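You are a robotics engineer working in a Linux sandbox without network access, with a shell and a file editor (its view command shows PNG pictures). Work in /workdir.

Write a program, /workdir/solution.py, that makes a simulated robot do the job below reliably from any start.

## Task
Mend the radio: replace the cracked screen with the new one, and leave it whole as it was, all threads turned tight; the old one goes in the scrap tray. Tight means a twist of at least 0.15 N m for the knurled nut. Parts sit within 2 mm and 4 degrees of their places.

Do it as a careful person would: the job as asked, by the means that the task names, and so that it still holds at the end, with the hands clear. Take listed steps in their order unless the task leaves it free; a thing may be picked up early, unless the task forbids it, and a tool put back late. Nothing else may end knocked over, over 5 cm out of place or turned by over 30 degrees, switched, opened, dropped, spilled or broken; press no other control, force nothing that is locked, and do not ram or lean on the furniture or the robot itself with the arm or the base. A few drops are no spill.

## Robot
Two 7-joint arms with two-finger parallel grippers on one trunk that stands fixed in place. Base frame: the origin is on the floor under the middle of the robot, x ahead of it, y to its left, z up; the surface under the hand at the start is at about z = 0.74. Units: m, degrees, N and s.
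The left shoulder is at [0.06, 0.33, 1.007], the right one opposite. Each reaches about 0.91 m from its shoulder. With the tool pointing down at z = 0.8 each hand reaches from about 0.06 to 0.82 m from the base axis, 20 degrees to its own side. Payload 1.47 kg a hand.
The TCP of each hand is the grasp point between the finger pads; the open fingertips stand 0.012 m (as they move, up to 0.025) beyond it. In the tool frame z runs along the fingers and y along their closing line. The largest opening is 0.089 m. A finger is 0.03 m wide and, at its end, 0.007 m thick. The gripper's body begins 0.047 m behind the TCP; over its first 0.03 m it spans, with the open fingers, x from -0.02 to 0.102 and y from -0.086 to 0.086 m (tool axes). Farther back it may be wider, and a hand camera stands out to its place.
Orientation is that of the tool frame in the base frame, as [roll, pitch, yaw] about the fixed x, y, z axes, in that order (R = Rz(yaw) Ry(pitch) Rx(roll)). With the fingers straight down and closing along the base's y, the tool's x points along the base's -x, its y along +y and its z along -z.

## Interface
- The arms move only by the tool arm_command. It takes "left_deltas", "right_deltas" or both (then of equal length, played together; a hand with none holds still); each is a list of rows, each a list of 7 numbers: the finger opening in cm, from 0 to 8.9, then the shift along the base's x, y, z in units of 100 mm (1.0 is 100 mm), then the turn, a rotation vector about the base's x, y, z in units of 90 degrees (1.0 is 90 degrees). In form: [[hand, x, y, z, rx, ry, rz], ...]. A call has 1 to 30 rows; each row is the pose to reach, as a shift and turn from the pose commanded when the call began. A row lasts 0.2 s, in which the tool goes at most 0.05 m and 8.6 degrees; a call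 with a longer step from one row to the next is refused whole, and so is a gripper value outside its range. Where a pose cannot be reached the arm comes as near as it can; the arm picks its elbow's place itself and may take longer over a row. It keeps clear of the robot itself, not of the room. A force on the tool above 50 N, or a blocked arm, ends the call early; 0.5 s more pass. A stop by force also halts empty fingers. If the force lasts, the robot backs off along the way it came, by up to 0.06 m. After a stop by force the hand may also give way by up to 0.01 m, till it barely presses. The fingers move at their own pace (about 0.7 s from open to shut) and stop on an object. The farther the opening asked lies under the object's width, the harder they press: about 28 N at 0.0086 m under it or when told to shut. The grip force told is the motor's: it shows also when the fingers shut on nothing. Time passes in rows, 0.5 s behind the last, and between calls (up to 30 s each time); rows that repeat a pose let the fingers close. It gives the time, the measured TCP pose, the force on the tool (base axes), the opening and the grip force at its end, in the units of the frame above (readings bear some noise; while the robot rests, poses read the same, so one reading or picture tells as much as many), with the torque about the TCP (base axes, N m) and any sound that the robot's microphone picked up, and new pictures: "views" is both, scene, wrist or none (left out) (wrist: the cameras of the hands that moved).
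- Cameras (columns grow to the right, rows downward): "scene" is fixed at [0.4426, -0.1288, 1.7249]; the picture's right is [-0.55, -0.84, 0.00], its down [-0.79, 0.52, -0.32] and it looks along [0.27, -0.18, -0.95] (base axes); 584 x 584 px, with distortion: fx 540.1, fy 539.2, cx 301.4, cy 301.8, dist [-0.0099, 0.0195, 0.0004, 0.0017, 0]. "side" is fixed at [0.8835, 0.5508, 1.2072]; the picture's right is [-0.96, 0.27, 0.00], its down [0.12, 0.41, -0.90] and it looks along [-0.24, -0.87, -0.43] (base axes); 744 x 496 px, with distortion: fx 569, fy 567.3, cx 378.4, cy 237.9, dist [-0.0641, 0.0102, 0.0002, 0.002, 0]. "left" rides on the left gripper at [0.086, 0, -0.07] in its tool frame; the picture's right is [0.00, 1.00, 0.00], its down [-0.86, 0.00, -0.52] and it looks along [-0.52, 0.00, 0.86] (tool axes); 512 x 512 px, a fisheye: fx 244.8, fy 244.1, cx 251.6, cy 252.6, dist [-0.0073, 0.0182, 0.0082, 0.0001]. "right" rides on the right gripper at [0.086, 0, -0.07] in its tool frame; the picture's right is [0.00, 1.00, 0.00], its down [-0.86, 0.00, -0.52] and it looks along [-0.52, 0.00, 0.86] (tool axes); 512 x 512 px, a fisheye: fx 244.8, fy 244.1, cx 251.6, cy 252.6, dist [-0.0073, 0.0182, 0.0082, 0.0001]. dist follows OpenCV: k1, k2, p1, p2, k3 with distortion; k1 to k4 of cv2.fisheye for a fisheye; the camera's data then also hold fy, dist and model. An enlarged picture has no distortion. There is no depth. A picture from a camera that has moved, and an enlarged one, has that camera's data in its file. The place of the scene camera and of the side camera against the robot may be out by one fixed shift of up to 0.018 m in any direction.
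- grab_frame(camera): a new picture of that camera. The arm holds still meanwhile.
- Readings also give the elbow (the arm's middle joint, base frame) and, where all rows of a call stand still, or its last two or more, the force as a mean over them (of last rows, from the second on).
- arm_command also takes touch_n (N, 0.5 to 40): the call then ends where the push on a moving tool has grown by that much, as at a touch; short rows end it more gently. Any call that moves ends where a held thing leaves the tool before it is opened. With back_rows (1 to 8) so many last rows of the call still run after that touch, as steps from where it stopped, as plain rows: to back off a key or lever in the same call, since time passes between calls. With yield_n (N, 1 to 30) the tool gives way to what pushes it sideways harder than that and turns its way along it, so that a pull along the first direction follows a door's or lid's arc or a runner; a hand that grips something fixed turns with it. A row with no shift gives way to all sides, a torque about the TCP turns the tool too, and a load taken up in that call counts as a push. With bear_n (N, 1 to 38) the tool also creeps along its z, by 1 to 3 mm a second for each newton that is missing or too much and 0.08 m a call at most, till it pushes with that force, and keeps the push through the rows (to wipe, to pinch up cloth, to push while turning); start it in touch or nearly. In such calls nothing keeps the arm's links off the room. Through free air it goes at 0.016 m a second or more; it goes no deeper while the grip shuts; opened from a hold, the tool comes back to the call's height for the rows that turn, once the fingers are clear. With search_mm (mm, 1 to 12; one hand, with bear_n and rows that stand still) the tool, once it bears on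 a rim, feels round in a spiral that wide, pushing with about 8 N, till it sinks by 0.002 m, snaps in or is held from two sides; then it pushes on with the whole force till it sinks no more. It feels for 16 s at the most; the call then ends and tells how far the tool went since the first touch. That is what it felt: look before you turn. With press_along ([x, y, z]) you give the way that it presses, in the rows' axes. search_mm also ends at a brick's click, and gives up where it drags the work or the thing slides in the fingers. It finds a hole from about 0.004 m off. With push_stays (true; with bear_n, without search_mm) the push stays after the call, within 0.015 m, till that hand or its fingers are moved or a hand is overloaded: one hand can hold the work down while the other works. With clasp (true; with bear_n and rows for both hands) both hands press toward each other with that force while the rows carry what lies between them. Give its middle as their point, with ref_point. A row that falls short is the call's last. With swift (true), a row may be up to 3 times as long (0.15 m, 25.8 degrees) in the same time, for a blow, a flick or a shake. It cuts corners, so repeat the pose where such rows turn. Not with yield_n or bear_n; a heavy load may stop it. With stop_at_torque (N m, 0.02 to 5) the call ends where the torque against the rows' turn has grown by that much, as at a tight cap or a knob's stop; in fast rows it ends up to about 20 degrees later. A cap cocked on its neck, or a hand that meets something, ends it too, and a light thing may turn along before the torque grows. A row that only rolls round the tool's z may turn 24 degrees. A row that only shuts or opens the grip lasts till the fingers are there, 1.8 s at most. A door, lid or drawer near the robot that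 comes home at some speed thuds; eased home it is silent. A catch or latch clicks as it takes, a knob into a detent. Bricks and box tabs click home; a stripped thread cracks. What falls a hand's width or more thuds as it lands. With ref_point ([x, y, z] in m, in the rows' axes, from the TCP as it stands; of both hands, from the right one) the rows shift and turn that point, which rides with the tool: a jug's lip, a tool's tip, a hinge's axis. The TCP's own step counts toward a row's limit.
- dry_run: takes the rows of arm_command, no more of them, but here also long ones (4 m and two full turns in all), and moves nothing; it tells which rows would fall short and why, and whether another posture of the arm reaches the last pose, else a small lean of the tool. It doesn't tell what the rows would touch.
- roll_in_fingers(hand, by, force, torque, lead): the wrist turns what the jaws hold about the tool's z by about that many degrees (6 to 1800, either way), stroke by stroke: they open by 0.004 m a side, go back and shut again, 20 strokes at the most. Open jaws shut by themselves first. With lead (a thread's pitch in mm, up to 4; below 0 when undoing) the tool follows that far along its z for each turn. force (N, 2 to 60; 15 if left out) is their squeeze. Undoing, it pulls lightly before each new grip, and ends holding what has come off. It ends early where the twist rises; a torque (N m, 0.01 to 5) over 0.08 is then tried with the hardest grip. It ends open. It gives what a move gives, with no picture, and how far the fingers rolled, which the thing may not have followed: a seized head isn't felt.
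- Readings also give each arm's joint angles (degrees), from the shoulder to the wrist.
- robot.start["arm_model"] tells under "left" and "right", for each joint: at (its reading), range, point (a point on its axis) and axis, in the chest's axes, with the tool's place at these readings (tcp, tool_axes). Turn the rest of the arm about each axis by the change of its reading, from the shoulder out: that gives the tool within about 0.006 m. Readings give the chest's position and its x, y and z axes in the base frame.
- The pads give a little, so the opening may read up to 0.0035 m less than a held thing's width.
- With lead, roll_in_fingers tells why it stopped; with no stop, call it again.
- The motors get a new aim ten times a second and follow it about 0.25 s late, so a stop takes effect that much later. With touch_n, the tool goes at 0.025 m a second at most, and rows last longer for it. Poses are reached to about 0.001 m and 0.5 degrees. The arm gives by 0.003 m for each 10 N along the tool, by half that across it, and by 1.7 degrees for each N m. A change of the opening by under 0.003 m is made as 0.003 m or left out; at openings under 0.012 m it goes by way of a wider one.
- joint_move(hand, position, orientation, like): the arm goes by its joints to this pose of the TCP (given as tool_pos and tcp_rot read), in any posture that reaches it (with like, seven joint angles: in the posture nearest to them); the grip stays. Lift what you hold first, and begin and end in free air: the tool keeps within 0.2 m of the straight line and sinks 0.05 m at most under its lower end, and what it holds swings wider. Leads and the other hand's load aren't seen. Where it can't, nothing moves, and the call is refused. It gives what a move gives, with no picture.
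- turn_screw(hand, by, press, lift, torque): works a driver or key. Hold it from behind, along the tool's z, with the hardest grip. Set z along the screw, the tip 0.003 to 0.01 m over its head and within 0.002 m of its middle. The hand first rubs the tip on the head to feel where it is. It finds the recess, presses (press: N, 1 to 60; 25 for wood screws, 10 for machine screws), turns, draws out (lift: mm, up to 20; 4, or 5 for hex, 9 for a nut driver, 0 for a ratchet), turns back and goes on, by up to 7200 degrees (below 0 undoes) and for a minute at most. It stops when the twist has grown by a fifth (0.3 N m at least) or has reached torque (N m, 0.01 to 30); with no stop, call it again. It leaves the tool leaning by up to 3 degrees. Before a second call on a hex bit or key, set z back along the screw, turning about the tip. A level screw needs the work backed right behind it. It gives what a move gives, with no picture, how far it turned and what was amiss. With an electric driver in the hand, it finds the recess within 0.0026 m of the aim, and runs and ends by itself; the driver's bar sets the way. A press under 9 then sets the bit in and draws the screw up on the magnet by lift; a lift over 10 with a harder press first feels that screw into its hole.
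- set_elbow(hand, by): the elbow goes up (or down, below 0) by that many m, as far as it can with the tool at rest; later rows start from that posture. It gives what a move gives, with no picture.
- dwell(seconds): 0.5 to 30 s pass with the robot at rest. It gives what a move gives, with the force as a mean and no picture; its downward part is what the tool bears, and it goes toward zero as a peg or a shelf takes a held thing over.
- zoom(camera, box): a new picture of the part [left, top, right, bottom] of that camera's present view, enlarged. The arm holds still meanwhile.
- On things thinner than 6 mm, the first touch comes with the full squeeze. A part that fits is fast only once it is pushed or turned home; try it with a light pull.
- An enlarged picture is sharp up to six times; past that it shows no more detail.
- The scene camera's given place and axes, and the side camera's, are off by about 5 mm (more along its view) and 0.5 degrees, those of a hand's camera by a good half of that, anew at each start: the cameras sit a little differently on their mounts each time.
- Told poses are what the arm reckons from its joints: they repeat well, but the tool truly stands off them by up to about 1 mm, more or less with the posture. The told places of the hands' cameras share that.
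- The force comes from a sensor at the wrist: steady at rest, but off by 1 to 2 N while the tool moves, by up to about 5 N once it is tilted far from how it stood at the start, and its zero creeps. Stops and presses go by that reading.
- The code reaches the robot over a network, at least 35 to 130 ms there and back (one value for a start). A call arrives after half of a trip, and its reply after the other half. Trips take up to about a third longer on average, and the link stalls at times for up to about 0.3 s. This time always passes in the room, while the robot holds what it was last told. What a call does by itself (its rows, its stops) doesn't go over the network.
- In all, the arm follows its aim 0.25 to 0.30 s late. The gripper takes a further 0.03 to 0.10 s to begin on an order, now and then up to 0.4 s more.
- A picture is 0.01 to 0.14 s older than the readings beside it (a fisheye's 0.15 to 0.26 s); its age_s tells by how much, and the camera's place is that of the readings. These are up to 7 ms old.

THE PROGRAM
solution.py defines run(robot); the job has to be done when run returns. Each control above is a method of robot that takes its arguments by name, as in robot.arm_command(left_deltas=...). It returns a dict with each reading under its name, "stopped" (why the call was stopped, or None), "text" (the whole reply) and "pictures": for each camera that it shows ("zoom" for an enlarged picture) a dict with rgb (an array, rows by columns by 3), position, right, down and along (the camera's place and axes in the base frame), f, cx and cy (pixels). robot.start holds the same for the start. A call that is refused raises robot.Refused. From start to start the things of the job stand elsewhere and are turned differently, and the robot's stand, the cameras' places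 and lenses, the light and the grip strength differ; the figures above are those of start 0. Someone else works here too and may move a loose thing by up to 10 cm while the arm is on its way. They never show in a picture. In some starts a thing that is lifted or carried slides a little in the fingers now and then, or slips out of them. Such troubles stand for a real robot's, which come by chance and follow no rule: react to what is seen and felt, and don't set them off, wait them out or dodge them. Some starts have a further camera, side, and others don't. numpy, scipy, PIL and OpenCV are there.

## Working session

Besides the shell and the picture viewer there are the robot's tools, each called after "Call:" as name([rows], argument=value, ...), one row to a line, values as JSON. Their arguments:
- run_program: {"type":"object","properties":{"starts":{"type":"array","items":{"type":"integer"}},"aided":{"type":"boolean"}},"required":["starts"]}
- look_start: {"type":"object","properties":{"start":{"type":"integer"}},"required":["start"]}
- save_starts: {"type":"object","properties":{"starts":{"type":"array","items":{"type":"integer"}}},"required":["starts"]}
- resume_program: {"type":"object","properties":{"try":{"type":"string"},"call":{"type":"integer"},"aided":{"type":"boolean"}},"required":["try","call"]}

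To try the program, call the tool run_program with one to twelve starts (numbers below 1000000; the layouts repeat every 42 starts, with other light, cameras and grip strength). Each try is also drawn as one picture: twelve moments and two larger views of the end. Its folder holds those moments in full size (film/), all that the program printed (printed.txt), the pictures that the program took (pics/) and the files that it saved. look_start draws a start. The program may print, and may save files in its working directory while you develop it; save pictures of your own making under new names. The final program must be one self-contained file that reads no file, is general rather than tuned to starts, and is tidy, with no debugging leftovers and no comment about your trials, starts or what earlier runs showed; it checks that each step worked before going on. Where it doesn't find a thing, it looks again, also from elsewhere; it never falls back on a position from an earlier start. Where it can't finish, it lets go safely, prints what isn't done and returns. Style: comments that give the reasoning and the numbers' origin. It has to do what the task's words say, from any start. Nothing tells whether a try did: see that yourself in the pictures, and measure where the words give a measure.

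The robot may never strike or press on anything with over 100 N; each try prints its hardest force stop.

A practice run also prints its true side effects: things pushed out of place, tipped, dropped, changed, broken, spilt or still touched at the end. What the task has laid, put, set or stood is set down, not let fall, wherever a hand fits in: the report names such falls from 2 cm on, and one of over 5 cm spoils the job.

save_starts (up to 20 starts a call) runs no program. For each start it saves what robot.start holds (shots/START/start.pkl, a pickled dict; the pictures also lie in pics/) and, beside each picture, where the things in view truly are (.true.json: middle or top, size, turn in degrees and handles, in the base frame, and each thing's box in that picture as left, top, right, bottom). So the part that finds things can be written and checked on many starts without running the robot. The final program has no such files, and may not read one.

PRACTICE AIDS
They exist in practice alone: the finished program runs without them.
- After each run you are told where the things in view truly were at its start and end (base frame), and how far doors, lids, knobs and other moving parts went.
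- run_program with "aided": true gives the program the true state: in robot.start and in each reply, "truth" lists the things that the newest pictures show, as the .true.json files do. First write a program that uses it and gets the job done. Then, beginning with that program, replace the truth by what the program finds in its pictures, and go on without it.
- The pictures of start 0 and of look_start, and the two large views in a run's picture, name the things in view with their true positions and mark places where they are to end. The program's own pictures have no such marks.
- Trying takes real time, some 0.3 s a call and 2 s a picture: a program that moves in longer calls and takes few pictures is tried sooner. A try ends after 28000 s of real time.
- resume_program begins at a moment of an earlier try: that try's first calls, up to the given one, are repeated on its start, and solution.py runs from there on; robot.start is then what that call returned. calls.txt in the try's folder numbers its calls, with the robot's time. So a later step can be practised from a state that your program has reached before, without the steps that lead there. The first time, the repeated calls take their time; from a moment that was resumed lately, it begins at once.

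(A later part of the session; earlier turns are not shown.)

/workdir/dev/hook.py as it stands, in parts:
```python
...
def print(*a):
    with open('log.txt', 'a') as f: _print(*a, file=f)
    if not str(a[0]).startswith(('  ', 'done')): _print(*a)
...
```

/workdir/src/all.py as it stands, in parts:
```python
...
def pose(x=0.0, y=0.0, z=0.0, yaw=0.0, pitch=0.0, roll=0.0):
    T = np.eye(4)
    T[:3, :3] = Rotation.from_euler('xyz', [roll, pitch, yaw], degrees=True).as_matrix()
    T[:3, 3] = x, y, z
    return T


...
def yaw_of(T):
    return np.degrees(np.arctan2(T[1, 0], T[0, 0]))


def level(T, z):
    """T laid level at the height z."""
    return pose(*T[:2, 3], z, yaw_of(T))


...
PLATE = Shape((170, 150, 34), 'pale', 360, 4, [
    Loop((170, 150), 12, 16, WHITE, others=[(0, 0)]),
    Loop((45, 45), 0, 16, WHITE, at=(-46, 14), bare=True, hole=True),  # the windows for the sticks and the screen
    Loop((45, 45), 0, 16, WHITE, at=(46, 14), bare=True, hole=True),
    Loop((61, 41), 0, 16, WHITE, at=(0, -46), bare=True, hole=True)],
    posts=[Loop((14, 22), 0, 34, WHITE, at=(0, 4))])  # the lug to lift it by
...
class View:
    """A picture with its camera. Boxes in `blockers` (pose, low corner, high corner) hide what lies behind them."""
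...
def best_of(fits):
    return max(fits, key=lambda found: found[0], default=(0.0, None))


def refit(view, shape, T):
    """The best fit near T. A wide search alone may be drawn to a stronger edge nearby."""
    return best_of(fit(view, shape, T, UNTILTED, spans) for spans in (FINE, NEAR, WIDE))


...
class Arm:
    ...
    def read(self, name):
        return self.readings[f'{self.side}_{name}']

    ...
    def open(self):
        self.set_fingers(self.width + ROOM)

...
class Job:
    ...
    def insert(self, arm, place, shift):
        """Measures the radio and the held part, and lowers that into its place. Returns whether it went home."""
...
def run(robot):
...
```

View /workdir/runs/055_start243/film.png

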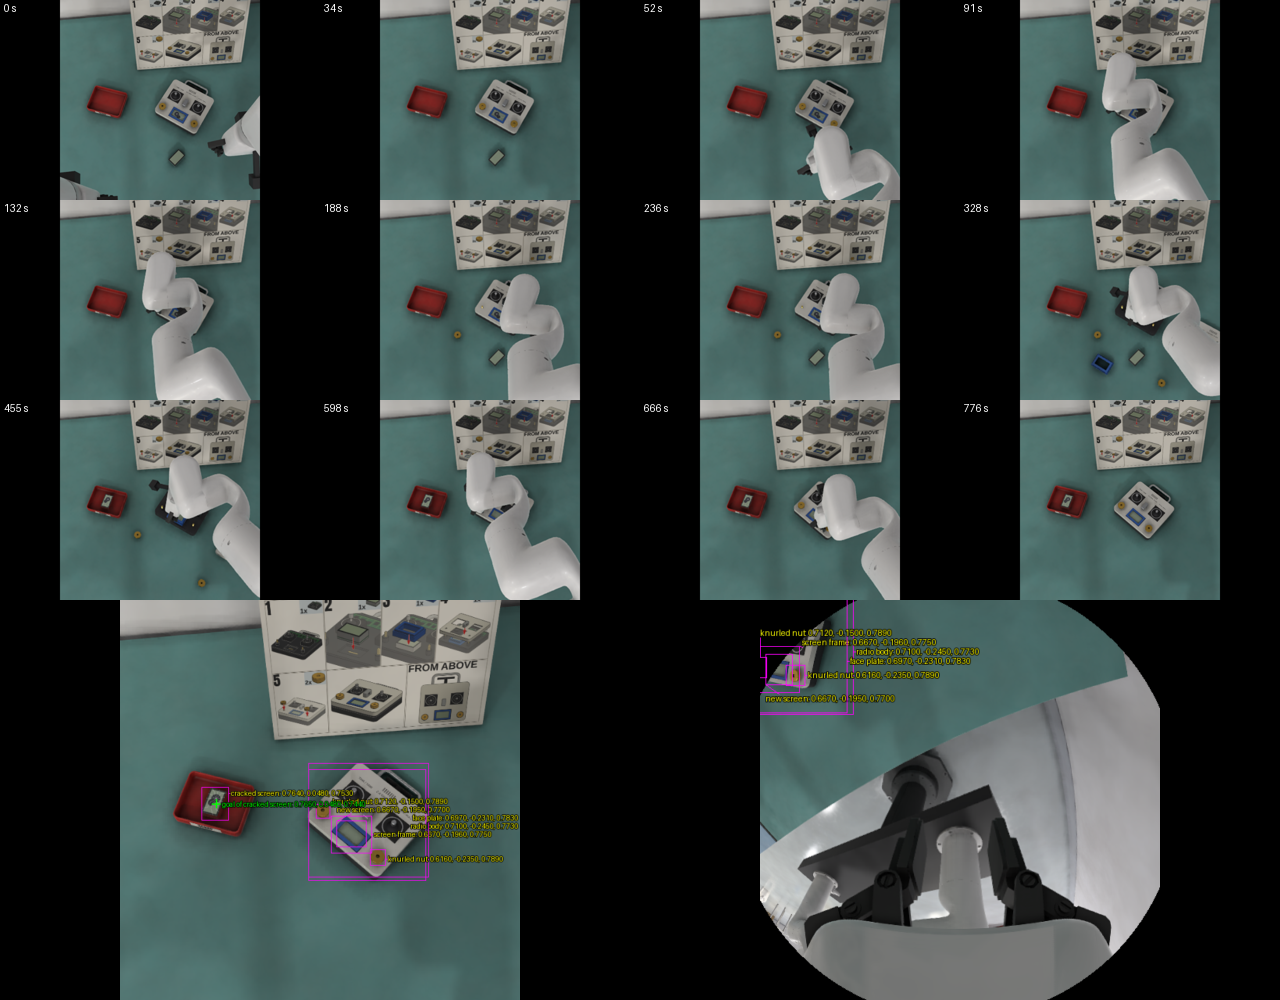

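```bash
cd /workdir; ls runs/055_start243 runs/055_start243/film; cat dev/hook.py; cat build.sh
```

```text
runs/055_start243:
calls.txt
film
film.png
pics
printed.txt
solution.py

runs/055_start243/film:
00_0s.png
01_34s.png
02_52s.png
03_91s.png
04_132s.png
05_188s.png
06_236s.png
07_328s.png
08_455s.png
09_598s.png
10_666s.png
11_776s.png


# ======== development hook
import time as _time, pickle as _pickle, traceback as _tb, sys as _sys, os as _os
np.set_printoptions(precision=2, suppress=True, linewidth=220)
_S = dict(n=0, job=None, depth=0)
_NAMES = {id(v): k for k, v in list(globals().items()) if isinstance(v, Shape)}
_NAMES.update({id(t): _NAMES[id(k)] + ('_flip', '_edge', '_end')[i] for k, ts in TUMBLED.items() for i, t in enumerate(ts)})
_print = print
def print(*a):
    with open('log.txt', 'a') as f: _print(*a, file=f)
    if not str(a[0]).startswith(('  ', 'done')): _print(*a)
def _show(T): return 'None' if T is None else '(%.1f %.1f %.1f | %.1f %.1f %.1f)' % (*(T[:3, 3] * 1000), *Rotation.from_matrix(T[:3, :3]).as_euler('xyz', degrees=True))
def _log(*a): print('  [%6.1f #%d]' % (_S['job'].right.readings['clock'] if _S['job'] else 0, _S['n']), *a)
def _caller():
    f = _sys._getframe(2)
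    while f.f_code.co_name.startswith(('<', 'best_of', '_')): f = f.f_back
    return f.f_code.co_name + '<' + f.f_back.f_code.co_name
def _draw(view, shape, P, q):
    if hasattr(view, 'number') and q >= getattr(view, 'best', -1):
        view.best = q
        im = (255 * np.clip(view.picture['rgb'] / 255 * 1.5, 0, 1) ** .8).astype(np.uint8)[..., ::-1].copy()
        pts, ac, fo, c, off = match_edges(view, shape, P, MM)
        for p, cc, o in zip(view.project(apply(P, pts)), c, off):
            cv2.circle(im, tuple(np.round(p * 8).astype(int)), 8, (0, 255, 0) if cc > CONTRAST and abs(o) < .6 * MM else (0, 0, 255), -1, cv2.LINE_AA, 3)
        cv2.imwrite('f%04d.jpg' % view.number, im)
def _wrap(fn, tag):
    def g(view, shape, T, *a, **k):
        _S['depth'] += 1
        try: q, P = fn(view, shape, T, *a, **k)
        finally: _S['depth'] -= 1
        if not _S['depth']:
            _log(tag, _NAMES.get(id(shape)), _caller(), _show(P), 'd', _show(inv(T) @ P), 'q %.2f' % q, 'pic', getattr(view, 'number', '-'))
            _draw(view, shape, P, q)
        return q, P
    return g
fit, fit_askew, recognise, refit = _wrap(fit, 'fit'), _wrap(fit_askew, 'askew'), _wrap(recognise, 'recog'), _wrap(refit, 'fit')
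_cand = candidates
def candidates(view, shape, z, centre, half, count):
    r = _cand(view, shape, z, centre, half, count)
    if not _S['depth']: _log('cand', _NAMES.get(id(shape)), ' '.join('%.2f(%d %d %d)' % (s, *T[:3, 3] * 1000) for s, T in r))
    return r
_view = Arm.view
def _v(self, *a, **k):
    v = _view(self, *a, **k); v.number = _S['n']
    _pickle.dump(dict(picture={k: x for k, x in v.picture.items() if k != 'rgb'}, png=cv2.imencode('.png', v.picture['rgb'])[1], camera=v.camera, mat=v.mat, blockers=v.blockers, tool=self.tool), open('v%04d.pkl' % v.number, 'wb'))
    return v
Arm.view = _v
class _Robot:
    def __init__(s, r): s._r, s.start, s.Refused = r, r.start, r.Refused
    def __getattr__(s, name):
        def call(**k):
            _S['n'] += 1
            r = getattr(s._r, name)(**k)
            if name in ('arm_command', 'joint_move', 'roll_in_fingers'):
                h = k.get('hand') or ('left' if 'left_deltas' in k else 'right'); rows = k.get(h + '_deltas', [[0] * 7])
                opts = {a: b for a, b in k.items() if 'deltas' not in a}
                j = r[h + '_joint angles']
                print('    [%6.1f #%d]' % (r['clock'], _S['n']), h[0], _sys._getframe(2).f_code.co_name, len(rows), np.array(rows[-1]) * [1, 100, 100, 100, 90, 90, 90], opts or '', '->', np.array(r[h + '_tool_pos']) * 1000, r[h + '_tcp_rot'], 'F', r[h + '_ft_force'], 'Mz', r[h + '_moment'][2], 'w', r[h + '_grip_width'], 'g', r[h + '_gripper_force'], 'j', '%d %d %d %d' % (j[0], j[1], j[2], j[6]), '|', ' / '.join(r['text'].split('chest axes')[1].split('\n')[1:])[:330].replace("the force on the tool changed by as much as was asked; the commanded pose now lies on the row's line, as far along as the tool got", 'TOUCH'))
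            return r
        return call
_init = Job.__init__
def _i(self, robot): _init(self, robot); _S['job'] = self
Job.__init__ = _i
_cal = camera_seat
def camera_seat(s, z):
    m, r = _cal(s, z); _log('mount', _show(m), 'misfit %.1f' % r); return m, r
_spot = Job.free_spot
def _fs(self, part, near, usable):
    T = _spot(self, part, near, usable); _log('spot', part.name, _show(T))
    im = cv2.cvtColor(self.mat.astype(np.uint8) * 120, cv2.COLOR_GRAY2BGR)
    for t, P in [(t, P) for t in self.things for P in (t.pose, t.spot) if P is not None] + [(part, T)]:
        cv2.circle(im, tuple(np.round((P[1::-1, 3] - self.ground[0, 0, 1::-1]) / .005).astype(int)), int(t.shape.radius / .005), (0, 0, 255) if P is T else (0, 255, 255))
    cv2.imwrite('spot%04d.png' % _S['n'], im[::-1, ::-1])
    return T
Job.free_spot = _fs
_att = Job.attempt
def _a(self, name, *actions):
    _log('step', name)
    st = dict(name=name, mat=np.packbits(self.mat), things=[{k: v for k, v in vars(t).items() if k in ('pose', 'spot', 'fitted', 'lost', 'turned')} for t in self.things],
              arms=[dict(mount=a.mount, aim=a.aim, opening=a.opening, width=a.width, mat=a.first_view.mat) for a in self.arms], parked=[a.side for a in self.parked])
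    _pickle.dump(st, open('state%04d.pkl' % _S['n'], 'wb'))
    return _att(self, name, *actions)
Job.attempt = _a
_run = run
def run(robot):
    try: _run(_Robot(robot))
    except Exception: print(_tb.format_exc())
    print('END clock', _S['job'].right.readings['clock'], 'calls', _S['n'])
#!/bin/bash
# usage: build.sh [dev] [extra file]
cd /workdir
cat src/a_vision.py src/b_arm.py src/c_job.py > src/all.py
if [ "$1" = dev ]; then cat src/all.py dev/hook.py $2 > solution.py; else cp src/all.py solution.py; fi
python -c "import solution" && wc -l solution.py
```

```bash
cd /workdir && ./build.sh dev
```

```text
1527 solution.py
```

Call:
run_program(starts=[240,243], aided=true)

```text
start 240: the program ran to its end; ended at 742 s after 448 calls; force stops 0; side effects: none; picture: runs/056_start240/film.png
truly, at the start (base frame, m): radio body middle [0.734, -0.43, 0.773], turned -132.0 degrees; new screen middle [0.47, -0.259, 0.749], turned 3.0 degrees; screen frame middle [0.685, -0.385, 0.775], turned -132.0 degrees; face plate middle [0.719, -0.416, 0.783], turned -132.0 degrees; knurled nut middle [0.725, -0.335, 0.789], turned -132.0 degrees; knurled nut middle [0.639, -0.43, 0.789], turned -132.0 degrees; cracked screen middle [0.685, -0.385, 0.77], turned -132.0 degrees; scrap top [0.672, -0.088, 0.744], turned -31.0 degrees; scrap tray middle [0.672, -0.088, 0.752], turned -31.0 degrees
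truly, at the end (base frame, m): radio body middle [0.732, -0.426, 0.773], turned -133.0 degrees; new screen middle [0.684, -0.381, 0.77], turned 47.0 degrees; screen frame middle [0.684, -0.381, 0.775], turned -133.0 degrees; face plate middle [0.717, -0.413, 0.783], turned -133.0 degrees; knurled nut middle [0.724, -0.331, 0.789], turned -82.0 degrees; knurled nut middle [0.637, -0.425, 0.789], turned -72.0 degrees; cracked screen middle [0.673, -0.088, 0.753], turned -159.0 degrees; scrap top [0.672, -0.088, 0.744], turned -31.0 degrees
fit the screen frame: the fingers did not shut on the screen frame
the radio is mended
END clock 742.3 calls 448

start 243: the program ran to its end; ended at 788 s after 465 calls; force stops 0; side effects: none; picture: runs/056_start243/film.png
truly, at the start (base frame, m): radio body middle [0.725, -0.247, 0.773], turned -127.0 degrees; new screen middle [0.528, -0.183, 0.749], turned 129.0 degrees; screen frame middle [0.673, -0.207, 0.775], turned -127.0 degrees; face plate middle [0.709, -0.235, 0.783], turned -127.0 degrees; knurled nut middle [0.708, -0.154, 0.789], turned -127.0 degrees; knurled nut middle [0.631, -0.256, 0.789], turned -127.0 degrees; cracked screen middle [0.673, -0.207, 0.77], turned -127.0 degrees; scrap top [0.765, 0.048, 0.744], turned -112.0 degrees
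truly, at the end (base frame, m): radio body middle [0.719, -0.246, 0.773], turned -129.0 degrees; new screen middle [0.668, -0.205, 0.77], turned 51.0 degrees; screen frame middle [0.669, -0.205, 0.775], turned -129.0 degrees; face plate middle [0.703, -0.234, 0.783], turned -129.0 degrees; knurled nut middle [0.705, -0.152, 0.789], turned -56.0 degrees; knurled nut middle [0.624, -0.251, 0.789], turned -77.0 degrees; cracked screen middle [0.764, 0.048, 0.753], turned 158.0 degrees; scrap top [0.765, 0.048, 0.744], turned -112.0 degrees
fit the face plate: the fingers did not shut on the face plate
the radio is mended
END clock 787.8 calls 465
```

```bash
cd /workdir && for s in 243 240; do echo == $s; grep -n -E "PLATE (try_level|confirm)|BODY|step " runs/056_start$s/log.txt | cut -c1-150 | tail -32; done; awk '/step screw the left/{f=1} f' runs/056_start243/log.txt | grep -E "roll|step" | cut -c1-230
```

```text
== 243
201:  [ 318.4 #182] step put the cracked screen in the scrap tray
205:  [ 323.6 #186] recog BODY try_level<sight (709.3 -232.9 740.0 | 0.0 0.0 -127.7) d (0.1 -0.1 -0.0 | 0.0 0.0 -0.0) q 0.90 pic 186
246:  [ 393.3 #224] step fit the new screen
248:  [ 396.1 #226] recog BODY try_level<sight (708.9 -233.0 739.9 | 0.0 0.0 -127.6) d (0.4 -0.2 -0.1 | 0.0 0.0 0.1) q 0.90 pic 226
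259:  [ 414.8 #237] fit BODY confirm<confirm_radio (708.8 -233.3 739.4 | 0.0 0.0 -127.7) d (0.3 0.1 -0.5 | 0.0 0.0 -0.1) q 0.88 pic 237
270:  [ 425.8 #246] step fit the screen frame
272:  [ 430.9 #248] recog BODY try_level<sight (708.9 -232.7 740.0 | 0.0 0.0 -127.6) d (-0.5 -0.3 0.0 | 0.0 0.0 0.1) q 0.90 pic 248
283:  [ 448.5 #259] fit BODY confirm<confirm_radio (708.8 -233.5 740.0 | 0.0 0.0 -127.9) d (0.7 0.4 -0.0 | 0.0 0.0 -0.2) q 0.86 pic 259
298:  [ 465.8 #272] step fit the face plate
300:  [ 468.5 #274] recog BODY try_level<sight (708.9 -232.7 739.9 | 0.0 0.0 -127.6) d (-0.7 -0.4 -0.1 | 0.0 0.0 0.3) q 0.84 pic 274
302:  [ 471.4 #276] recog PLATE try_level<sight (540.7 -430.0 739.8 | 0.0 0.0 -127.7) d (-0.4 0.6 -0.2 | 0.0 0.0 0.0) q 1.00 pic 276
304:  [ 473.7 #278] fit PLATE confirm<pick (540.8 -430.4 739.9 | 0.0 0.0 -127.7) d (0.3 0.3 0.1 | 0.0 0.0 0.0) q 0.98 pic 278
312:  [ 485.0 #285] recog BODY try_level<sight (708.7 -233.1 740.0 | 0.0 0.0 -127.7) d (0.5 0.1 -0.0 | 0.0 0.0 -0.1) q 0.84 pic 285
314:  [ 487.9 #287] recog PLATE try_level<sight (508.1 -373.6 739.8 | 0.0 0.0 -127.5) d (-24.9 -60.6 -0.2 | 0.0 0.0 0.2) q 1.00 pic 287
316:  [ 490.2 #289] recog PLATE try_level<sight (508.0 -374.1 739.7 | 0.0 0.0 -127.5) d (0.4 0.2 -0.3 | 0.0 0.0 0.0) q 1.00 pic 289
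318:  [ 492.5 #291] fit PLATE confirm<pick (507.8 -373.7 739.8 | 0.0 0.0 -127.6) d (-0.2 -0.4 0.1 | 0.0 0.0 -0.1) q 1.00 pic 291
325:  [ 504.6 #298] fit BODY confirm<confirm_radio (708.6 -233.5 739.4 | 0.0 0.0 -127.7) d (0.4 0.2 -0.6 | 0.0 0.0 -0.0) q 0.92 pic 298
335:  [ 517.8 #308] askew PLATE confirm<install (708.7 -233.0 765.8 | 0.0 0.0 -128.0) d (-0.5 -0.3 0.5 | 0.0 0.0 -0.3) q 0.97 pic 308
337:  [ 517.8 #308] step screw the left nut on tight
339:  [ 520.5 #310] recog PLATE try_level<sight (708.6 -232.7 766.4 | 0.0 0.0 -127.9) d (-0.7 -0.5 0.4 | 0.0 0.0 -0.2) q 1.00 pic 310
350:  [ 536.8 #321] fit PLATE confirm<confirm_radio (708.2 -233.3 766.0 | 0.0 0.0 -127.9) d (0.8 0.0 -0.4 | 0.0 0.0 -0.0) q 0.93 pic 321
361:  [ 549.3 #332] recog PLATE try_level<sight (708.8 -232.5 766.4 | 0.0 0.0 -128.0) d (-1.0 0.0 0.4 | 0.0 0.0 -0.1) q 1.00 pic 332
364:  [ 553.4 #335] fit PLATE confirm<confirm_radio (708.1 -234.0 765.9 | 0.0 0.0 -128.2) d (1.6 0.4 -0.5 | 0.0 0.0 -0.2) q 0.88 pic 335
415:  [ 645.6 #384] step screw the right nut on tight
418:  [ 649.0 #387] recog PLATE try_level<sight (704.7 -232.3 766.1 | 0.0 0.0 -130.1) d (0.8 -3.8 0.1 | 0.0 0.0 -1.9) q 1.00 pic 387
429:  [ 666.3 #398] fit PLATE confirm<confirm_radio (704.6 -233.5 765.2 | 0.0 0.0 -130.2) d (1.0 0.7 -0.9 | 0.0 0.0 -0.2) q 0.94 pic 398
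440:  [ 678.3 #409] recog PLATE try_level<sight (704.1 -232.8 766.2 | 0.0 0.0 -129.7) d (-0.3 -0.8 0.2 | 0.0 0.0 0.5) q 0.97 pic 409
443:  [ 682.4 #412] fit PLATE confirm<confirm_radio (704.7 -234.4 765.6 | 0.0 0.0 -130.0) d (0.9 1.5 -0.5 | 0.0 0.0 -0.3) q 0.95 pic 412
492:  [ 777.1 #459] step see that the cracked screen still lies in the tray
499:  [ 783.0 #464] step free the hands
500:  [ 783.0 #464] step take the right hand away
502:  [ 787.8 #465] step take the left hand away
== 240
168:  [ 270.6 #155] fit PLATE confirm<pick (720.0 -414.6 765.8 | 0.0 0.0 -131.9) d (0.1 -0.4 -0.5 | 0.0 0.0 -0.0) q 1.00 pic 155
184:  [ 291.7 #168] step take out the screen frame
186:  [ 294.3 #170] recog BODY try_level<sight (720.0 -414.8 739.4 | 0.0 0.0 -132.0) d (0.3 -0.2 -0.6 | 0.0 0.0 -0.0) q 0.84 pic 170
204:  [ 319.5 #185] step put the cracked screen in the scrap tray
208:  [ 324.9 #189] recog BODY try_level<sight (720.1 -415.0 739.1 | 0.0 0.0 -131.9) d (0.1 0.2 -0.9 | 0.0 0.0 0.1) q 0.89 pic 189
229:  [ 353.1 #208] step fit the new screen
231:  [ 356.2 #210] recog BODY try_level<sight (720.2 -414.9 739.3 | 0.0 0.0 -131.9) d (-0.1 -0.0 -0.7 | 0.0 0.0 0.0) q 0.89 pic 210
242:  [ 373.7 #221] fit BODY confirm<confirm_radio (720.0 -415.0 739.4 | 0.0 0.0 -132.0) d (0.1 -0.1 0.1 | 0.0 0.0 -0.1) q 0.88 pic 221
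253:  [ 384.9 #230] step fit the screen frame
255:  [ 387.7 #232] recog BODY try_level<sight (720.0 -414.9 739.2 | 0.0 0.0 -131.9) d (-0.0 -0.1 -0.8 | 0.0 0.0 0.1) q 0.89 pic 232
267:  [ 406.1 #243] recog BODY try_level<sight (720.3 -414.6 739.0 | 0.0 0.0 -131.9) d (-0.4 0.0 -1.0 | 0.0 0.0 0.0) q 0.90 pic 243
284:  [ 432.0 #260] fit BODY confirm<confirm_radio (720.0 -414.7 739.3 | 0.0 0.0 -132.0) d (0.3 -0.1 0.3 | 0.0 0.0 -0.1) q 0.86 pic 260
296:  [ 444.8 #270] step fit the face plate
298:  [ 447.7 #272] recog BODY try_level<sight (719.9 -414.7 739.2 | 0.0 0.0 -131.9) d (0.0 -0.1 -0.8 | 0.0 0.0 0.1) q 0.84 pic 272
300:  [ 450.5 #274] recog PLATE try_level<sight (464.7 -455.2 739.8 | 0.0 0.0 -132.2) d (0.3 -0.1 -0.2 | 0.0 0.0 -0.1) q 0.98 pic 274
302:  [ 452.8 #276] fit PLATE confirm<pick (464.6 -455.2 739.5 | 0.0 0.0 -132.3) d (0.1 -0.1 -0.3 | 0.0 0.0 -0.0) q 1.00 pic 276
309:  [ 464.6 #283] fit BODY confirm<confirm_radio (720.5 -415.1 739.1 | 0.0 0.0 -132.0) d (-0.0 0.7 -0.1 | 0.0 0.0 -0.1) q 0.74 pic 283
318:  [ 476.5 #292] askew PLATE confirm<install (720.6 -415.0 764.9 | 0.0 0.0 -131.7) d (-0.1 0.0 -0.1 | 0.0 0.0 0.3) q 1.00 pic 292
320:  [ 476.5 #292] step screw the left nut on tight
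322:  [ 479.0 #294] recog PLATE try_level<sight (720.9 -414.6 766.1 | 0.0 0.0 -131.7) d (-0.7 -0.0 0.1 | 0.0 0.0 0.3) q 1.00 pic 294
333:  [ 495.0 #305] fit PLATE confirm<confirm_radio (720.3 -414.6 765.7 | 0.0 0.0 -131.8) d (0.4 -0.4 -0.4 | 0.0 0.0 -0.1) q 1.00 pic 305
345:  [ 508.6 #317] recog PLATE try_level<sight (720.7 -414.3 765.9 | 0.0 0.0 -131.8) d (-0.5 0.1 -0.1 | 0.0 0.0 0.1) q 1.00 pic 317
348:  [ 512.6 #320] fit PLATE confirm<confirm_radio (722.0 -412.5 766.1 | 0.0 0.0 -130.7) d (-2.2 -0.3 0.2 | 0.0 0.0 1.1) q 0.97 pic 320
397:  [ 603.2 #367] step screw the right nut on tight
400:  [ 607.4 #370] recog PLATE try_level<sight (719.0 -411.4 766.0 | 0.0 0.0 -133.1) d (1.1 -3.0 0.0 | 0.0 0.0 -2.4) q 1.00 pic 370
411:  [ 623.9 #381] fit PLATE confirm<confirm_radio (719.1 -411.5 765.7 | 0.0 0.0 -133.2) d (-0.0 0.2 -0.3 | 0.0 0.0 -0.1) q 1.00 pic 381
422:  [ 635.2 #392] recog PLATE try_level<sight (719.1 -411.4 765.8 | 0.0 0.0 -133.0) d (-0.1 -0.1 -0.2 | 0.0 0.0 0.2) q 0.97 pic 392
425:  [ 639.4 #395] fit PLATE confirm<confirm_radio (719.1 -411.2 767.3 | 0.0 0.0 -133.3) d (-0.2 -0.2 1.4 | 0.0 0.0 -0.3) q 0.96 pic 395
474:  [ 732.4 #442] step see that the cracked screen still lies in the tray
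481:  [ 738.3 #447] step free the hands
482:  [ 738.3 #447] step take the right hand away
484:  [ 742.3 #448] step take the left hand away
  [ 517.8 #308] step screw the left nut on tight
    [ 553.4 #334] r roll 7 [  4.15   0.     0.     0.     0.08   0.02 156.74]  -> [ 709.  -151.3  843.3] [179.8, -0.3, 172.4] F [-0.2, 0.0, -0.3] Mz -0.01 w 0.0416 g 0.1 j -5 54 36 -143 | 
    [ 564.3 #342] r roll 13 [   0.    0.    0.    0.    0.    0. -300.]  -> [ 708.  -152.2  814.1] [179.6, 0.2, -128.3] F [1.4, 2.7, 0.0] Mz 0.02 w 0.0248 g 27.6 j 27 51 -19 135 | 
    [ 570.6 #346] r roll 13 [  4.15   0.     0.     0.    -0.    -0.   300.  ]  -> [ 708.4 -153.2  814.4] [179.8, 0.1, 172.1] F [0.1, -0.5, 0.6] Mz 0.0 w 0.0416 g 0.0 j -4 54 33 -143 | 
    [ 575.6 #349] r roll 13 [   0.    0.    0.    0.    0.    0. -300.] {'stop_at_torque': 0.2} -> [ 708.  -152.   813.9] [179.7, 0.0, -128.0] F [0.3, 2.2, -0.2] Mz -0.02 w 0.0248 g 27.9 j 26 51 -18 135 | 
    [ 580.0 #351] r roll 13 [  4.15   0.     0.     0.    -0.    -0.   300.  ]  -> [ 708.1 -153.3  814.6] [179.8, 0.0, 172.2] F [0.2, -0.3, -0.1] Mz -0.01 w 0.0416 g 0.0 j -4 54 33 -143 | 
    [ 585.6 #354] r roll 13 [   0.    0.    0.    0.    0.    0. -300.] {'stop_at_torque': 0.2} -> [ 708.4 -152.3  812.3] [179.7, 0.0, -127.9] F [0.9, 2.0, 0.4] Mz -0.01 w 0.0236 g 27.8 j 26 51 -18 135 | 
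    [ 589.8 #356] r roll 13 [  4.15   0.     0.     0.    -0.    -0.   300.  ]  -> [ 708.4 -152.1  813.3] [179.9, 0.0, 172.3] F [0.4, 0.3, -0.5] Mz 0.0 w 0.0419 g 0.0 j -4 55 33 -142 | 
    [ 595.2 #359] r roll 13 [   0.    0.    0.    0.    0.    0. -300.] {'stop_at_torque': 0.2} -> [ 707.7 -149.4  811.5] [179.7, 0.1, -127.8] F [0.4, 3.3, -0.1] Mz 0.02 w 0.0245 g 27.8 j 26 51 -18 135 | 
    [ 599.4 #361] r roll 13 [  4.15   0.     0.     0.    -0.    -0.   300.  ]  -> [ 708.2 -152.1  812.8] [179.9, 0.2, 172.6] F [-0.3, -0.1, 0.5] Mz 0.0 w 0.0412 g 0.1 j -5 55 34 -143 | 
    [ 607.2 #364] r roll 26 [   0.    0.    0.    0.    0.    0. -300.] {'stop_at_torque': 0.2} -> [ 708.1 -151.2  810.5] [179.7, 0.0, -128.0] F [0.2, 2.4, -0.1] Mz 0.01 w 0.0248 g 28.1 j 26 51 -18 135 | 
    [ 612.0 #366] r roll 13 [  4.15   0.     0.     0.    -0.    -0.   300.  ]  -> [ 708.  -152.6  812.6] [179.8, 0.1, 172.5] F [-0.2, -0.1, 0.3] Mz 0.0 w 0.0416 g 0.0 j -5 55 34 -143 | 
    [ 620.0 #369] r roll 26 [   0.    0.    0.    0.    0.    0. -300.] {'stop_at_torque': 0.2} -> [ 707.6 -150.2  809.6] [179.6, 0.1, -127.8] F [0.5, 3.0, -0.2] Mz 0.02 w 0.0239 g 27.4 j 26 51 -18 135 | 
    [ 624.2 #371] r roll 13 [  4.15   0.     0.     0.    -0.    -0.   300.  ]  -> [ 708.3 -153.1  812.5] [-179.9, 0.3, 172.4] F [-0.3, -0.2, 0.4] Mz -0.01 w 0.0419 g 0.1 j -4 55 33 -142 | 
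    [ 632.2 #374] r roll 26 [   0.    0.    0.    0.    0.    0. -300.] {'stop_at_torque': 0.2} -> [ 708.3 -150.6  809.1] [179.6, 0.0, -128.1] F [0.9, 2.5, -0.2] Mz 0.01 w 0.0239 g 27.8 j 26 52 -18 135 | 
    [ 636.5 #376] r roll 13 [  4.15   0.     0.     0.    -0.    -0.   300.  ]  -> [ 708.8 -153.2  811.4] [-180.0, -0.1, 172.4] F [0.4, 0.0, 0.4] Mz 0.0 w 0.0419 g 0.1 j -4 55 33 -143 | 
    [ 641.3 #379] r roll 26 [   0.    0.    0.    0.    0.    0. -300.] {'stop_at_torque': 0.2} -> [ 707.9 -152.6  808.9] [-179.9, 0.1, 69.8] F [1.5, 0.2, 0.2] Mz -0.15 w 0.0236 g 27.7 j 4 51 17 -46 | stopped in row 10 (right hand
    [ 642.1 #380] r roll 1 [ 0.    0.    0.    0.   -0.01 -0.01 -6.  ]  -> [ 707.8 -152.5  808.8] [-179.8, 0.1, 64.5] F [-0.1, -0.6, 0.2] Mz 0.17 w 0.0236 g 27.9 j 4 51 16 -42 | 
    [ 642.9 #381] r roll 1 [ 0.    0.    0.    0.   -0.01 -0.01 -6.  ]  -> [ 707.8 -152.4  808.8] [-179.8, 0.1, 58.6] F [0.3, -0.6, 0.3] Mz 0.19 w 0.0236 g 27.9 j 5 51 15 -36 | 
    [ 643.8 #382] r roll 1 [ 0.    0.    0.    0.   -0.01 -0.01 -6.  ]  -> [ 707.7 -152.4  808.7] [-179.8, 0.1, 52.8] F [1.0, 0.2, 0.1] Mz 0.26 w 0.0239 g 28.0 j 6 51 14 -31 | 
    [ 644.6 #383] r roll 1 [ 0.    0.    0.    0.   -0.01 -0.01 -6.  ]  -> [ 707.6 -152.2  808.6] [179.9, -0.2, 46.9] F [0.7, -0.3, -0.5] Mz 0.34 w 0.0239 g 27.9 j 6 50 13 -25 | 
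  [ 645.6 #384] step screw the right nut on tight
    [ 682.4 #411] r roll 7 [  4.15   0.     0.     0.    -0.14  -0.18 155.54]  -> [ 624.9 -249.5  843.9] [179.9, 0.0, 163.7] F [0.0, -0.6, -0.2] Mz 0.0 w 0.0419 g 0.1 j -22 31 36 -141 | 
    [ 693.1 #419] r roll 13 [   0.    0.    0.    0.    0.    0. -300.]  -> [ 625.3 -250.4  814.1] [180.0, 0.1, -136.5] F [0.2, 2.8, 0.0] Mz -0.01 w 0.0245 g 28.4 j 26 31 -21 134 | 
    [ 699.4 #423] r roll 13 [  4.15   0.     0.     0.    -0.    -0.   300.  ]  -> [ 625.5 -250.9  814.2] [-179.8, 0.1, 163.7] F [0.1, -0.1, 0.3] Mz 0.0 w 0.0412 g 0.0 j -20 34 33 -140 | 
    [ 705.4 #426] r roll 13 [   0.    0.    0.    0.    0.    0. -300.] {'stop_at_torque': 0.2} -> [ 625.  -250.6  814.1] [180.0, -0.2, -136.3] F [0.4, 0.1, -0.3] Mz 0.02 w 0.0239 g 28.0 j 27 31 -22 134 | 
    [ 710.4 #428] r roll 13 [  4.15   0.     0.     0.    -0.    -0.   300.  ]  -> [ 625.1 -251.1  814.3] [-180.0, 0.2, 164.0] F [0.4, -0.7, 0.2] Mz -0.01 w 0.0409 g 0.1 j -21 34 34 -139 | 
    [ 716.6 #431] r roll 13 [   0.    0.    0.    0.    0.    0. -300.] {'stop_at_torque': 0.2} -> [ 625.  -250.7  813.7] [180.0, 0.1, -136.4] F [1.1, -0.1, -0.4] Mz -0.03 w 0.0248 g 28.1 j 26 31 -21 134 | 
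    [ 721.6 #433] r roll 13 [  4.15   0.     0.     0.    -0.    -0.   300.  ]  -> [ 624.9 -251.1  814.1] [-179.8, 0.1, 164.1] F [0.0, 0.0, 0.1] Mz 0.0 w 0.0416 g 0.2 j -20 34 33 -140 | 
    [ 727.0 #436] r roll 13 [   0.    0.    0.    0.    0.    0. -300.] {'stop_at_torque': 0.2} -> [ 624.3 -251.   811.1] [179.7, -0.1, -136.4] F [-2.7, -0.6, 0.1] Mz 0.01 w 0.0248 g 28.2 j 27 31 -22 134 | 
    [ 731.2 #438] r roll 13 [  4.15   0.     0.     0.    -0.    -0.   300.  ]  -> [ 625.2 -250.7  812.9] [-179.8, -0.2, 163.8] F [0.0, -0.4, 0.0] Mz 0.0 w 0.0416 g 0.0 j -20 34 32 -140 | 
    [ 739.8 #441] r roll 26 [   0.    0.    0.    0.    0.    0. -300.] {'stop_at_torque': 0.2} -> [ 624.9 -251.5  811.1] [179.9, -0.1, -136.2] F [0.8, 0.1, -1.0] Mz -0.01 w 0.0236 g 28.1 j 26 31 -20 134 | 
    [ 744.8 #443] r roll 13 [  4.15   0.     0.     0.    -0.    -0.   300.  ]  -> [ 625.1 -250.9  811.9] [-179.8, 0.0, 163.7] F [-0.5, 0.0, -0.5] Mz -0.01 w 0.0419 g 0.0 j -21 34 33 -139 | 
    [ 752.6 #446] r roll 26 [   0.    0.    0.    0.    0.    0. -300.] {'stop_at_torque': 0.2} -> [ 624.6 -252.1  810.1] [180.0, -0.4, -136.7] F [-2.2, -2.7, 0.0] Mz 0.01 w 0.0245 g 27.8 j 27 32 -22 134 | 
    [ 756.9 #448] r roll 13 [  4.15   0.     0.     0.    -0.    -0.   300.  ]  -> [ 625.9 -251.3  811. ] [-179.8, 0.1, 164.1] F [0.6, -0.4, 0.2] Mz 0.01 w 0.0416 g 0.1 j -20 34 32 -140 | 
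    [ 765.3 #451] r roll 26 [   0.    0.    0.    0.    0.    0. -300.] {'stop_at_torque': 0.2} -> [ 625.3 -250.7  810.6] [-180.0, -0.1, -136.3] F [0.4, -0.3, -0.8] Mz -0.03 w 0.0248 g 27.4 j 27 32 -22 133 | 
    [ 770.2 #453] r roll 13 [  4.15   0.     0.     0.    -0.    -0.   300.  ]  -> [ 625.3 -250.7  810.5] [-179.7, 0.2, 163.8] F [0.1, -0.1, 0.5] Mz -0.01 w 0.0416 g 0.1 j -21 35 34 -139 | 
    [ 774.5 #456] r roll 26 [   0.    0.    0.    0.    0.    0. -300.] {'stop_at_torque': 0.2} -> [ 624.1 -252.6  808.8] [-179.6, 0.2, 76.2] F [-0.5, -0.4, 0.0] Mz -0.06 w 0.0239 g 27.9 j -7 31 17 -60 | stopped in row 9 (right ha
    [ 775.3 #457] r roll 1 [ 0.    0.    0.    0.   -0.05 -0.01 -6.  ]  -> [ 624.  -252.5  808.8] [-179.6, 0.2, 71.3] F [1.5, 0.2, 0.1] Mz 0.26 w 0.0239 g 27.5 j -6 31 16 -55 | 
    [ 776.1 #458] r roll 1 [ 0.    0.    0.    0.   -0.05 -0.01 -6.  ]  -> [ 624.  -252.5  808.8] [-179.7, 0.2, 65.1] F [0.1, -0.2, -0.1] Mz 0.32 w 0.0239 g 27.8 j -5 31 15 -50 | 
  [ 777.1 #459] step see that the cracked screen still lies in the tray
  [ 783.0 #464] step free the hands
  [ 783.0 #464] step take the right hand away
  [ 787.8 #465] step take the left hand away
```

```bash
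cd /workdir && ls runs/055_start243/pics | tail -50; tail -5 runs/055_start243/calls.txt; grep -c . runs/055_start243/calls.txt; grep -n -v arm_command runs/055_start243/calls.txt | tail -22
```

```text
333_zoom.json
333_zoom.png
335_zoom.json
335_zoom.png
337_zoom.json
337_zoom.png
347_zoom.json
347_zoom.png
349_zoom.json
349_zoom.png
351_zoom.json
351_zoom.png
353_zoom.json
353_zoom.png
358_zoom.json
358_zoom.png
360_zoom.json
360_zoom.png
362_zoom.json
362_zoom.png
370_zoom.json
370_zoom.png
372_zoom.json
372_zoom.png
375_zoom.json
375_zoom.png
428_zoom.json
428_zoom.png
430_zoom.json
430_zoom.png
432_zoom.json
432_zoom.png
434_zoom.json
434_zoom.png
439_zoom.json
439_zoom.png
441_zoom.json
441_zoom.png
443_zoom.json
443_zoom.png
451_zoom.json
451_zoom.png
453_zoom.json
453_zoom.png
456_zoom.json
456_zoom.png
508_zoom.json
508_zoom.png
510_zoom.json
510_zoom.png
457 769.4 s arm_command
458 769.5 s zoom
459 771.2 s arm_command
460 771.3 s zoom
461 775.9 s arm_command
461
304:304 508.8 s zoom
306:306 511.5 s zoom
308:308 514.1 s zoom
310:310 515.9 s zoom
315:315 525.1 s zoom
317:317 527.6 s zoom
319:319 529.2 s zoom
326:326 537.7 s zoom
328:328 540.3 s zoom
331:331 544.3 s zoom
381:381 638.2 s zoom
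383:383 639.8 s zoom
385:385 642.9 s zoom
387:387 644.5 s zoom
392:392 653.5 s zoom
394:394 656.5 s zoom
396:396 658.1 s zoom
403:403 666.1 s zoom
405:405 668.1 s zoom
408:408 672.2 s zoom
458:458 769.5 s zoom
460:460 771.3 s zoom
```

```bash
cd /workdir && python - <<'E'
for s,a,b in ((243,326,384),(243,403,460)):
    L=[l.split() for l in open(f'runs/055_start{s}/calls.txt')]
    print(s,' '.join(f'{l[0]}:{float(l[1])-float(p[1]):.1f}{"z" if l[3]=="zoom" else ""}' for p,l in zip(L,L[1:]) if a<=int(l[0])<=b))
L=[l.split() for l in open(f'runs/055_start240/calls.txt')]
print(240,' '.join(f'{l[0]}:{float(l[1])-float(p[1]):.1f}{"z" if l[3]=="zoom" else ""}' for p,l in zip(L,L[1:]) if 295<=int(l[0])))
E
cat dev/r189.py | head -40
```

```text
243 326:0.1z 327:2.5 328:0.1z 329:1.9 330:2.0 331:0.1z 332:1.5 333:1.8 334:1.2 335:1.2 336:1.1 337:0.8 338:3.2 339:1.2 340:0.8 341:1.0 342:3.3 343:0.8 344:1.0 345:3.2 346:1.0 347:3.3 348:0.8 349:1.3 350:3.3 351:1.0 352:3.2 353:0.8 354:1.2 355:3.2 356:1.1 357:3.2 358:0.8 359:1.2 360:5.8 361:1.0 362:3.2 363:0.8 364:1.1 365:5.8 366:1.0 367:3.4 368:0.8 369:1.0 370:5.8 371:1.2 372:3.3 373:0.8 374:1.0 375:4.2 376:0.8 377:0.8 378:1.0 379:1.3 380:2.2 381:0.1z 382:1.5 383:0.1z 384:3.0
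243 403:0.1z 404:1.9 405:0.1z 406:1.9 407:2.1 408:0.1z 409:1.5 410:1.8 411:1.2 412:1.2 413:1.2 414:0.8 415:3.2 416:1.2 417:0.8 418:1.4 419:3.3 420:0.8 421:1.5 422:3.2 423:1.4 424:3.3 425:0.9 426:1.2 427:3.3 428:1.0 429:3.2 430:0.9 431:1.3 432:3.2 433:1.0 434:3.3 435:0.8 436:1.2 437:5.9 438:1.0 439:3.3 440:0.9 441:1.2 442:5.9 443:1.2 444:3.3 445:0.9 446:1.2 447:6.5 448:1.8 449:3.2 450:0.9 451:1.2 452:3.0 453:0.8 454:0.9 455:1.0 456:1.2 457:2.8 458:0.1z 459:1.7 460:0.1z
240 295:1.0 296:1.0 297:1.0 298:0.0z 299:1.9 300:0.1z 301:1.8 302:2.5 303:0.0z 304:1.5 305:1.8 306:1.2 307:1.3 308:1.1 309:0.8 310:3.2 311:1.2 312:0.8 313:1.0 314:3.2 315:0.9 316:1.2 317:3.2 318:1.0 319:3.3 320:0.8 321:1.2 322:3.2 323:1.0 324:3.2 325:0.8 326:1.0 327:3.3 328:1.0 329:3.2 330:0.8 331:1.2 332:3.2 333:1.0 334:3.2 335:0.8 336:1.2 337:5.9 338:1.0 339:3.2 340:1.0 341:1.0 342:5.8 343:1.0 344:3.3 345:0.8 346:1.3 347:2.5 348:1.6 349:0.8 350:0.8 351:0.8 352:0.8 353:0.8 354:1.8 355:1.2 356:2.0 357:0.1z 358:2.3 359:0.1z 360:1.6 361:0.1z 362:1.4 363:3.8 364:1.6 365:2.6 366:0.0z 367:3.3 368:0.1z 369:1.5 370:0.0z 371:1.5 372:1.6 373:2.0 374:1.1 375:1.0 376:1.2 377:0.0z 378:1.9 379:0.1z 380:1.9 381:2.0 382:0.1z 383:1.5 384:1.8 385:1.2 386:1.2 387:1.0 388:0.8 389:3.4 390:1.2 391:0.8 392:1.0 393:3.2 394:0.8 395:1.0 396:3.2 397:1.0 398:3.3 399:0.7 400:2.0 401:3.3 402:1.7 403:3.3 404:0.8 405:1.2 406:3.2 407:1.0 408:3.3 409:0.8 410:1.2 411:5.8 412:1.4 413:3.3 414:0.8 415:1.6 416:6.6 417:1.7 418:3.3 419:0.7 420:1.3 421:6.6 422:1.7 423:3.3 424:0.7 425:1.3 426:2.2 427:0.8 428:0.9 429:1.0 430:1.2 431:3.0 432:0.0z 433:1.7 434:0.0z 435:3.9

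def run(robot):
    def tr(r):
        return [(t['name'][:5], [round(v*1000) for v in t.get('centre', t.get('top'))], t.get('yaw')) for t in r.get('truth', []) if t['name'] in ('knurled nut', 'face plate')][:2]
    r = robot.grab_frame(camera='right'); _print(tr(r))
    for i in range(4):
        r = robot.arm_command(right_deltas=[[0, 0, 0, 0.03, 0, 0, 0]] * 3, views='wrist')
        _print(i, np.array(r['right_tool_pos']) * 1000, r['right_ft_force'], r['right_moment'], r['right_grip_width'], r['stopped'], tr(r))
```

```bash
cd /workdir && cat > dev/turns.py <<'E'
"""Plate pose in every late zoom picture of an unaided run."""
import sys, json, glob, numpy as np, cv2
sys.path.insert(0,'src')
from all import *
d=sys.argv[1]; x,y,yaw=map(float,sys.argv[2:5])
def load(f):
    j=json.load(open(f[:-4]+'.json')); j['rgb']=cv2.imread(f)[...,::-1].copy(); return j
T=pose(x,y,0.766,yaw)
for f in sorted(glob.glob(d+'/pics/*_zoom.png'))[-26:]:
    p=load(f)
    for k in ('position','right','down','along'): p[k]=np.array(p[k])
    v=View(p,None,np.array([-0.4,0,4.5]))
    best=best_of(refit(v,PLATE,T@pose(yaw=a)) for a in (0,-4,-8,-12))
    print(f[-12:], 'q %.2f'%best[0], np.round(best[1][:3,3]*1000,1), '%.1f'%yaw_of(best[1]))
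    if best[0]>0.7: T=level(best[1],0.766)
E
python dev/turns.py runs/055_start243 0.709 -0.234 -127.5; python dev/turns.py runs/055_start240 0.720 -0.415 -132
```

```text
328_zoom.png q 0.00 [ 709. -234.  766.] -127.5
333_zoom.png q 0.33 [ 704.9 -235.1  770.1] -128.7
335_zoom.png q 0.22 [ 712.2 -235.   763.5] -128.6
337_zoom.png q 0.27 [ 711.4 -225.   764.4] -128.5
347_zoom.png q 0.91 [ 708.1 -236.1  768.5] -128.6
349_zoom.png q 1.00 [ 709.  -234.   768.9] -128.5
351_zoom.png q 0.00 [ 709. -234.  766.] -128.5
353_zoom.png q 0.00 [ 709. -234.  766.] -128.5
358_zoom.png q 0.00 [ 709. -234.  766.] -128.5
360_zoom.png q 0.63 [ 707.  -233.4  768. ] -128.5
362_zoom.png q 0.40 [ 710.3 -233.4  767.7] -136.4
370_zoom.png q 1.00 [ 706.5 -233.3  768. ] -128.2
372_zoom.png q 1.00 [ 708.8 -233.6  769.3] -128.3
375_zoom.png q 0.78 [ 703.5 -234.4  768.7] -128.5
428_zoom.png q 1.00 [ 698.9 -230.2  768.8] -139.0
430_zoom.png q 1.00 [ 698.7 -230.2  768.8] -139.0
432_zoom.png q 0.00 [ 698.7 -230.2  766. ] -139.0
434_zoom.png q 0.00 [ 698.7 -230.2  766. ] -139.0
439_zoom.png q 0.00 [ 698.7 -230.2  766. ] -139.0
441_zoom.png q 0.94 [ 698.7 -231.4  769.3] -139.1
443_zoom.png q 0.70 [ 696.4 -231.8  766.3] -139.0
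451_zoom.png q 0.73 [ 696.1 -232.1  766.6] -138.8
453_zoom.png q 0.97 [ 698.7 -230.2  768.9] -138.9
456_zoom.png q 0.59 [ 694.3 -230.9  767.1] -138.7
508_zoom.png q 0.00 [ 698.7 -230.2  766. ] -138.9
510_zoom.png q 0.00 [ 698.7 -230.2  766. ] -138.9
298_zoom.png q 0.73 [ 716.6 -419.5  765.9] -132.9
300_zoom.png q 0.00 [ 716.6 -419.5  766. ] -132.9
306_zoom.png q 0.55 [ 720.5 -424.5  765.9] -132.3
308_zoom.png q 0.16 [ 716.2 -424.   758.9] -132.7
310_zoom.png q 0.23 [ 712.9 -416.5  771.9] -132.5
317_zoom.png q 0.90 [ 717.4 -419.4  764.5] -132.9
319_zoom.png q 1.00 [ 719.5 -420.3  764.6] -133.0
322_zoom.png q 0.00 [ 719.5 -420.3  766. ] -133.0
324_zoom.png q 0.00 [ 719.5 -420.3  766. ] -133.0
329_zoom.png q 0.00 [ 719.5 -420.3  766. ] -133.0
331_zoom.png q 0.88 [ 718.8 -419.8  764.3] -133.0
333_zoom.png q 0.33 [ 718.9 -420.3  764.5] -132.8
341_zoom.png q 0.86 [ 718.  -420.3  764.2] -133.0
344_zoom.png q 1.00 [ 719.6 -420.3  764.4] -132.9
347_zoom.png q 0.92 [ 722.  -414.4  763.6] -133.1
404_zoom.png q 1.00 [ 717.2 -418.4  764.2] -139.1
406_zoom.png q 0.00 [ 717.2 -418.4  766. ] -139.1
408_zoom.png q 0.00 [ 717.2 -418.4  766. ] -139.1
413_zoom.png q 0.00 [ 717.2 -418.4  766. ] -139.1
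416_zoom.png q 0.95 [ 718.4 -418.4  764.4] -139.1
418_zoom.png q 0.66 [ 720.2 -418.4  766.3] -139.2
425_zoom.png q 0.69 [ 720.  -418.4  766.8] -139.3
427_zoom.png q 0.97 [ 716.8 -418.2  764.7] -139.3
430_zoom.png q 0.76 [ 718.7 -409.9  763.4] -138.4
483_zoom.png q 0.00 [ 718.7 -409.9  766. ] -138.4
485_zoom.png q 0.00 [ 718.7 -409.9  766. ] -138.4
```

```bash
cd /workdir && cat > dev/turnstat.py <<'E'
"""Radio's turn between the first and last film picture of each whole run."""
import sys, json, glob, re, os, numpy as np, cv2
from multiprocessing import Pool
sys.path.insert(0,'src')
from all import *
def one(d):
    try:
        if 'the radio is mended' not in open(d+'/printed.txt').read(): return None
        js=sorted(glob.glob(d+'/pics/*_scene.json'))
        j=json.load(open(js[0]))
        out=[]
        films=sorted(glob.glob(d+'/film/*.png'))
        return d, j, films
    except Exception as e: return None
r=[one(d) for d in sorted(glob.glob('runs/*'))]
r=[x for x in r if x]
print(len(r), r[-1][0], r[-1][1], cv2.imread(r[-1][2][0]).shape)
E
python dev/turnstat.py; ls runs | wc -l; nproc
```

```text
173 runs/056_start243 {'position': [0.344, -0.1132, 1.6941], 'right': [-0.114, -0.9935, 0.0], 'down': [-0.9157, 0.1051, -0.3878], 'along': [0.3853, -0.0442, -0.9217], 'f': 788.8, 'cx': 301.4, 'cy': 301.8, 'fy': 787.5, 'dist': [-0.0099, 0.0195, 0.0004, 0.0017, 0], 'model': 'radial', 'age_s': 0.026} (400, 640, 3)
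221
2
```

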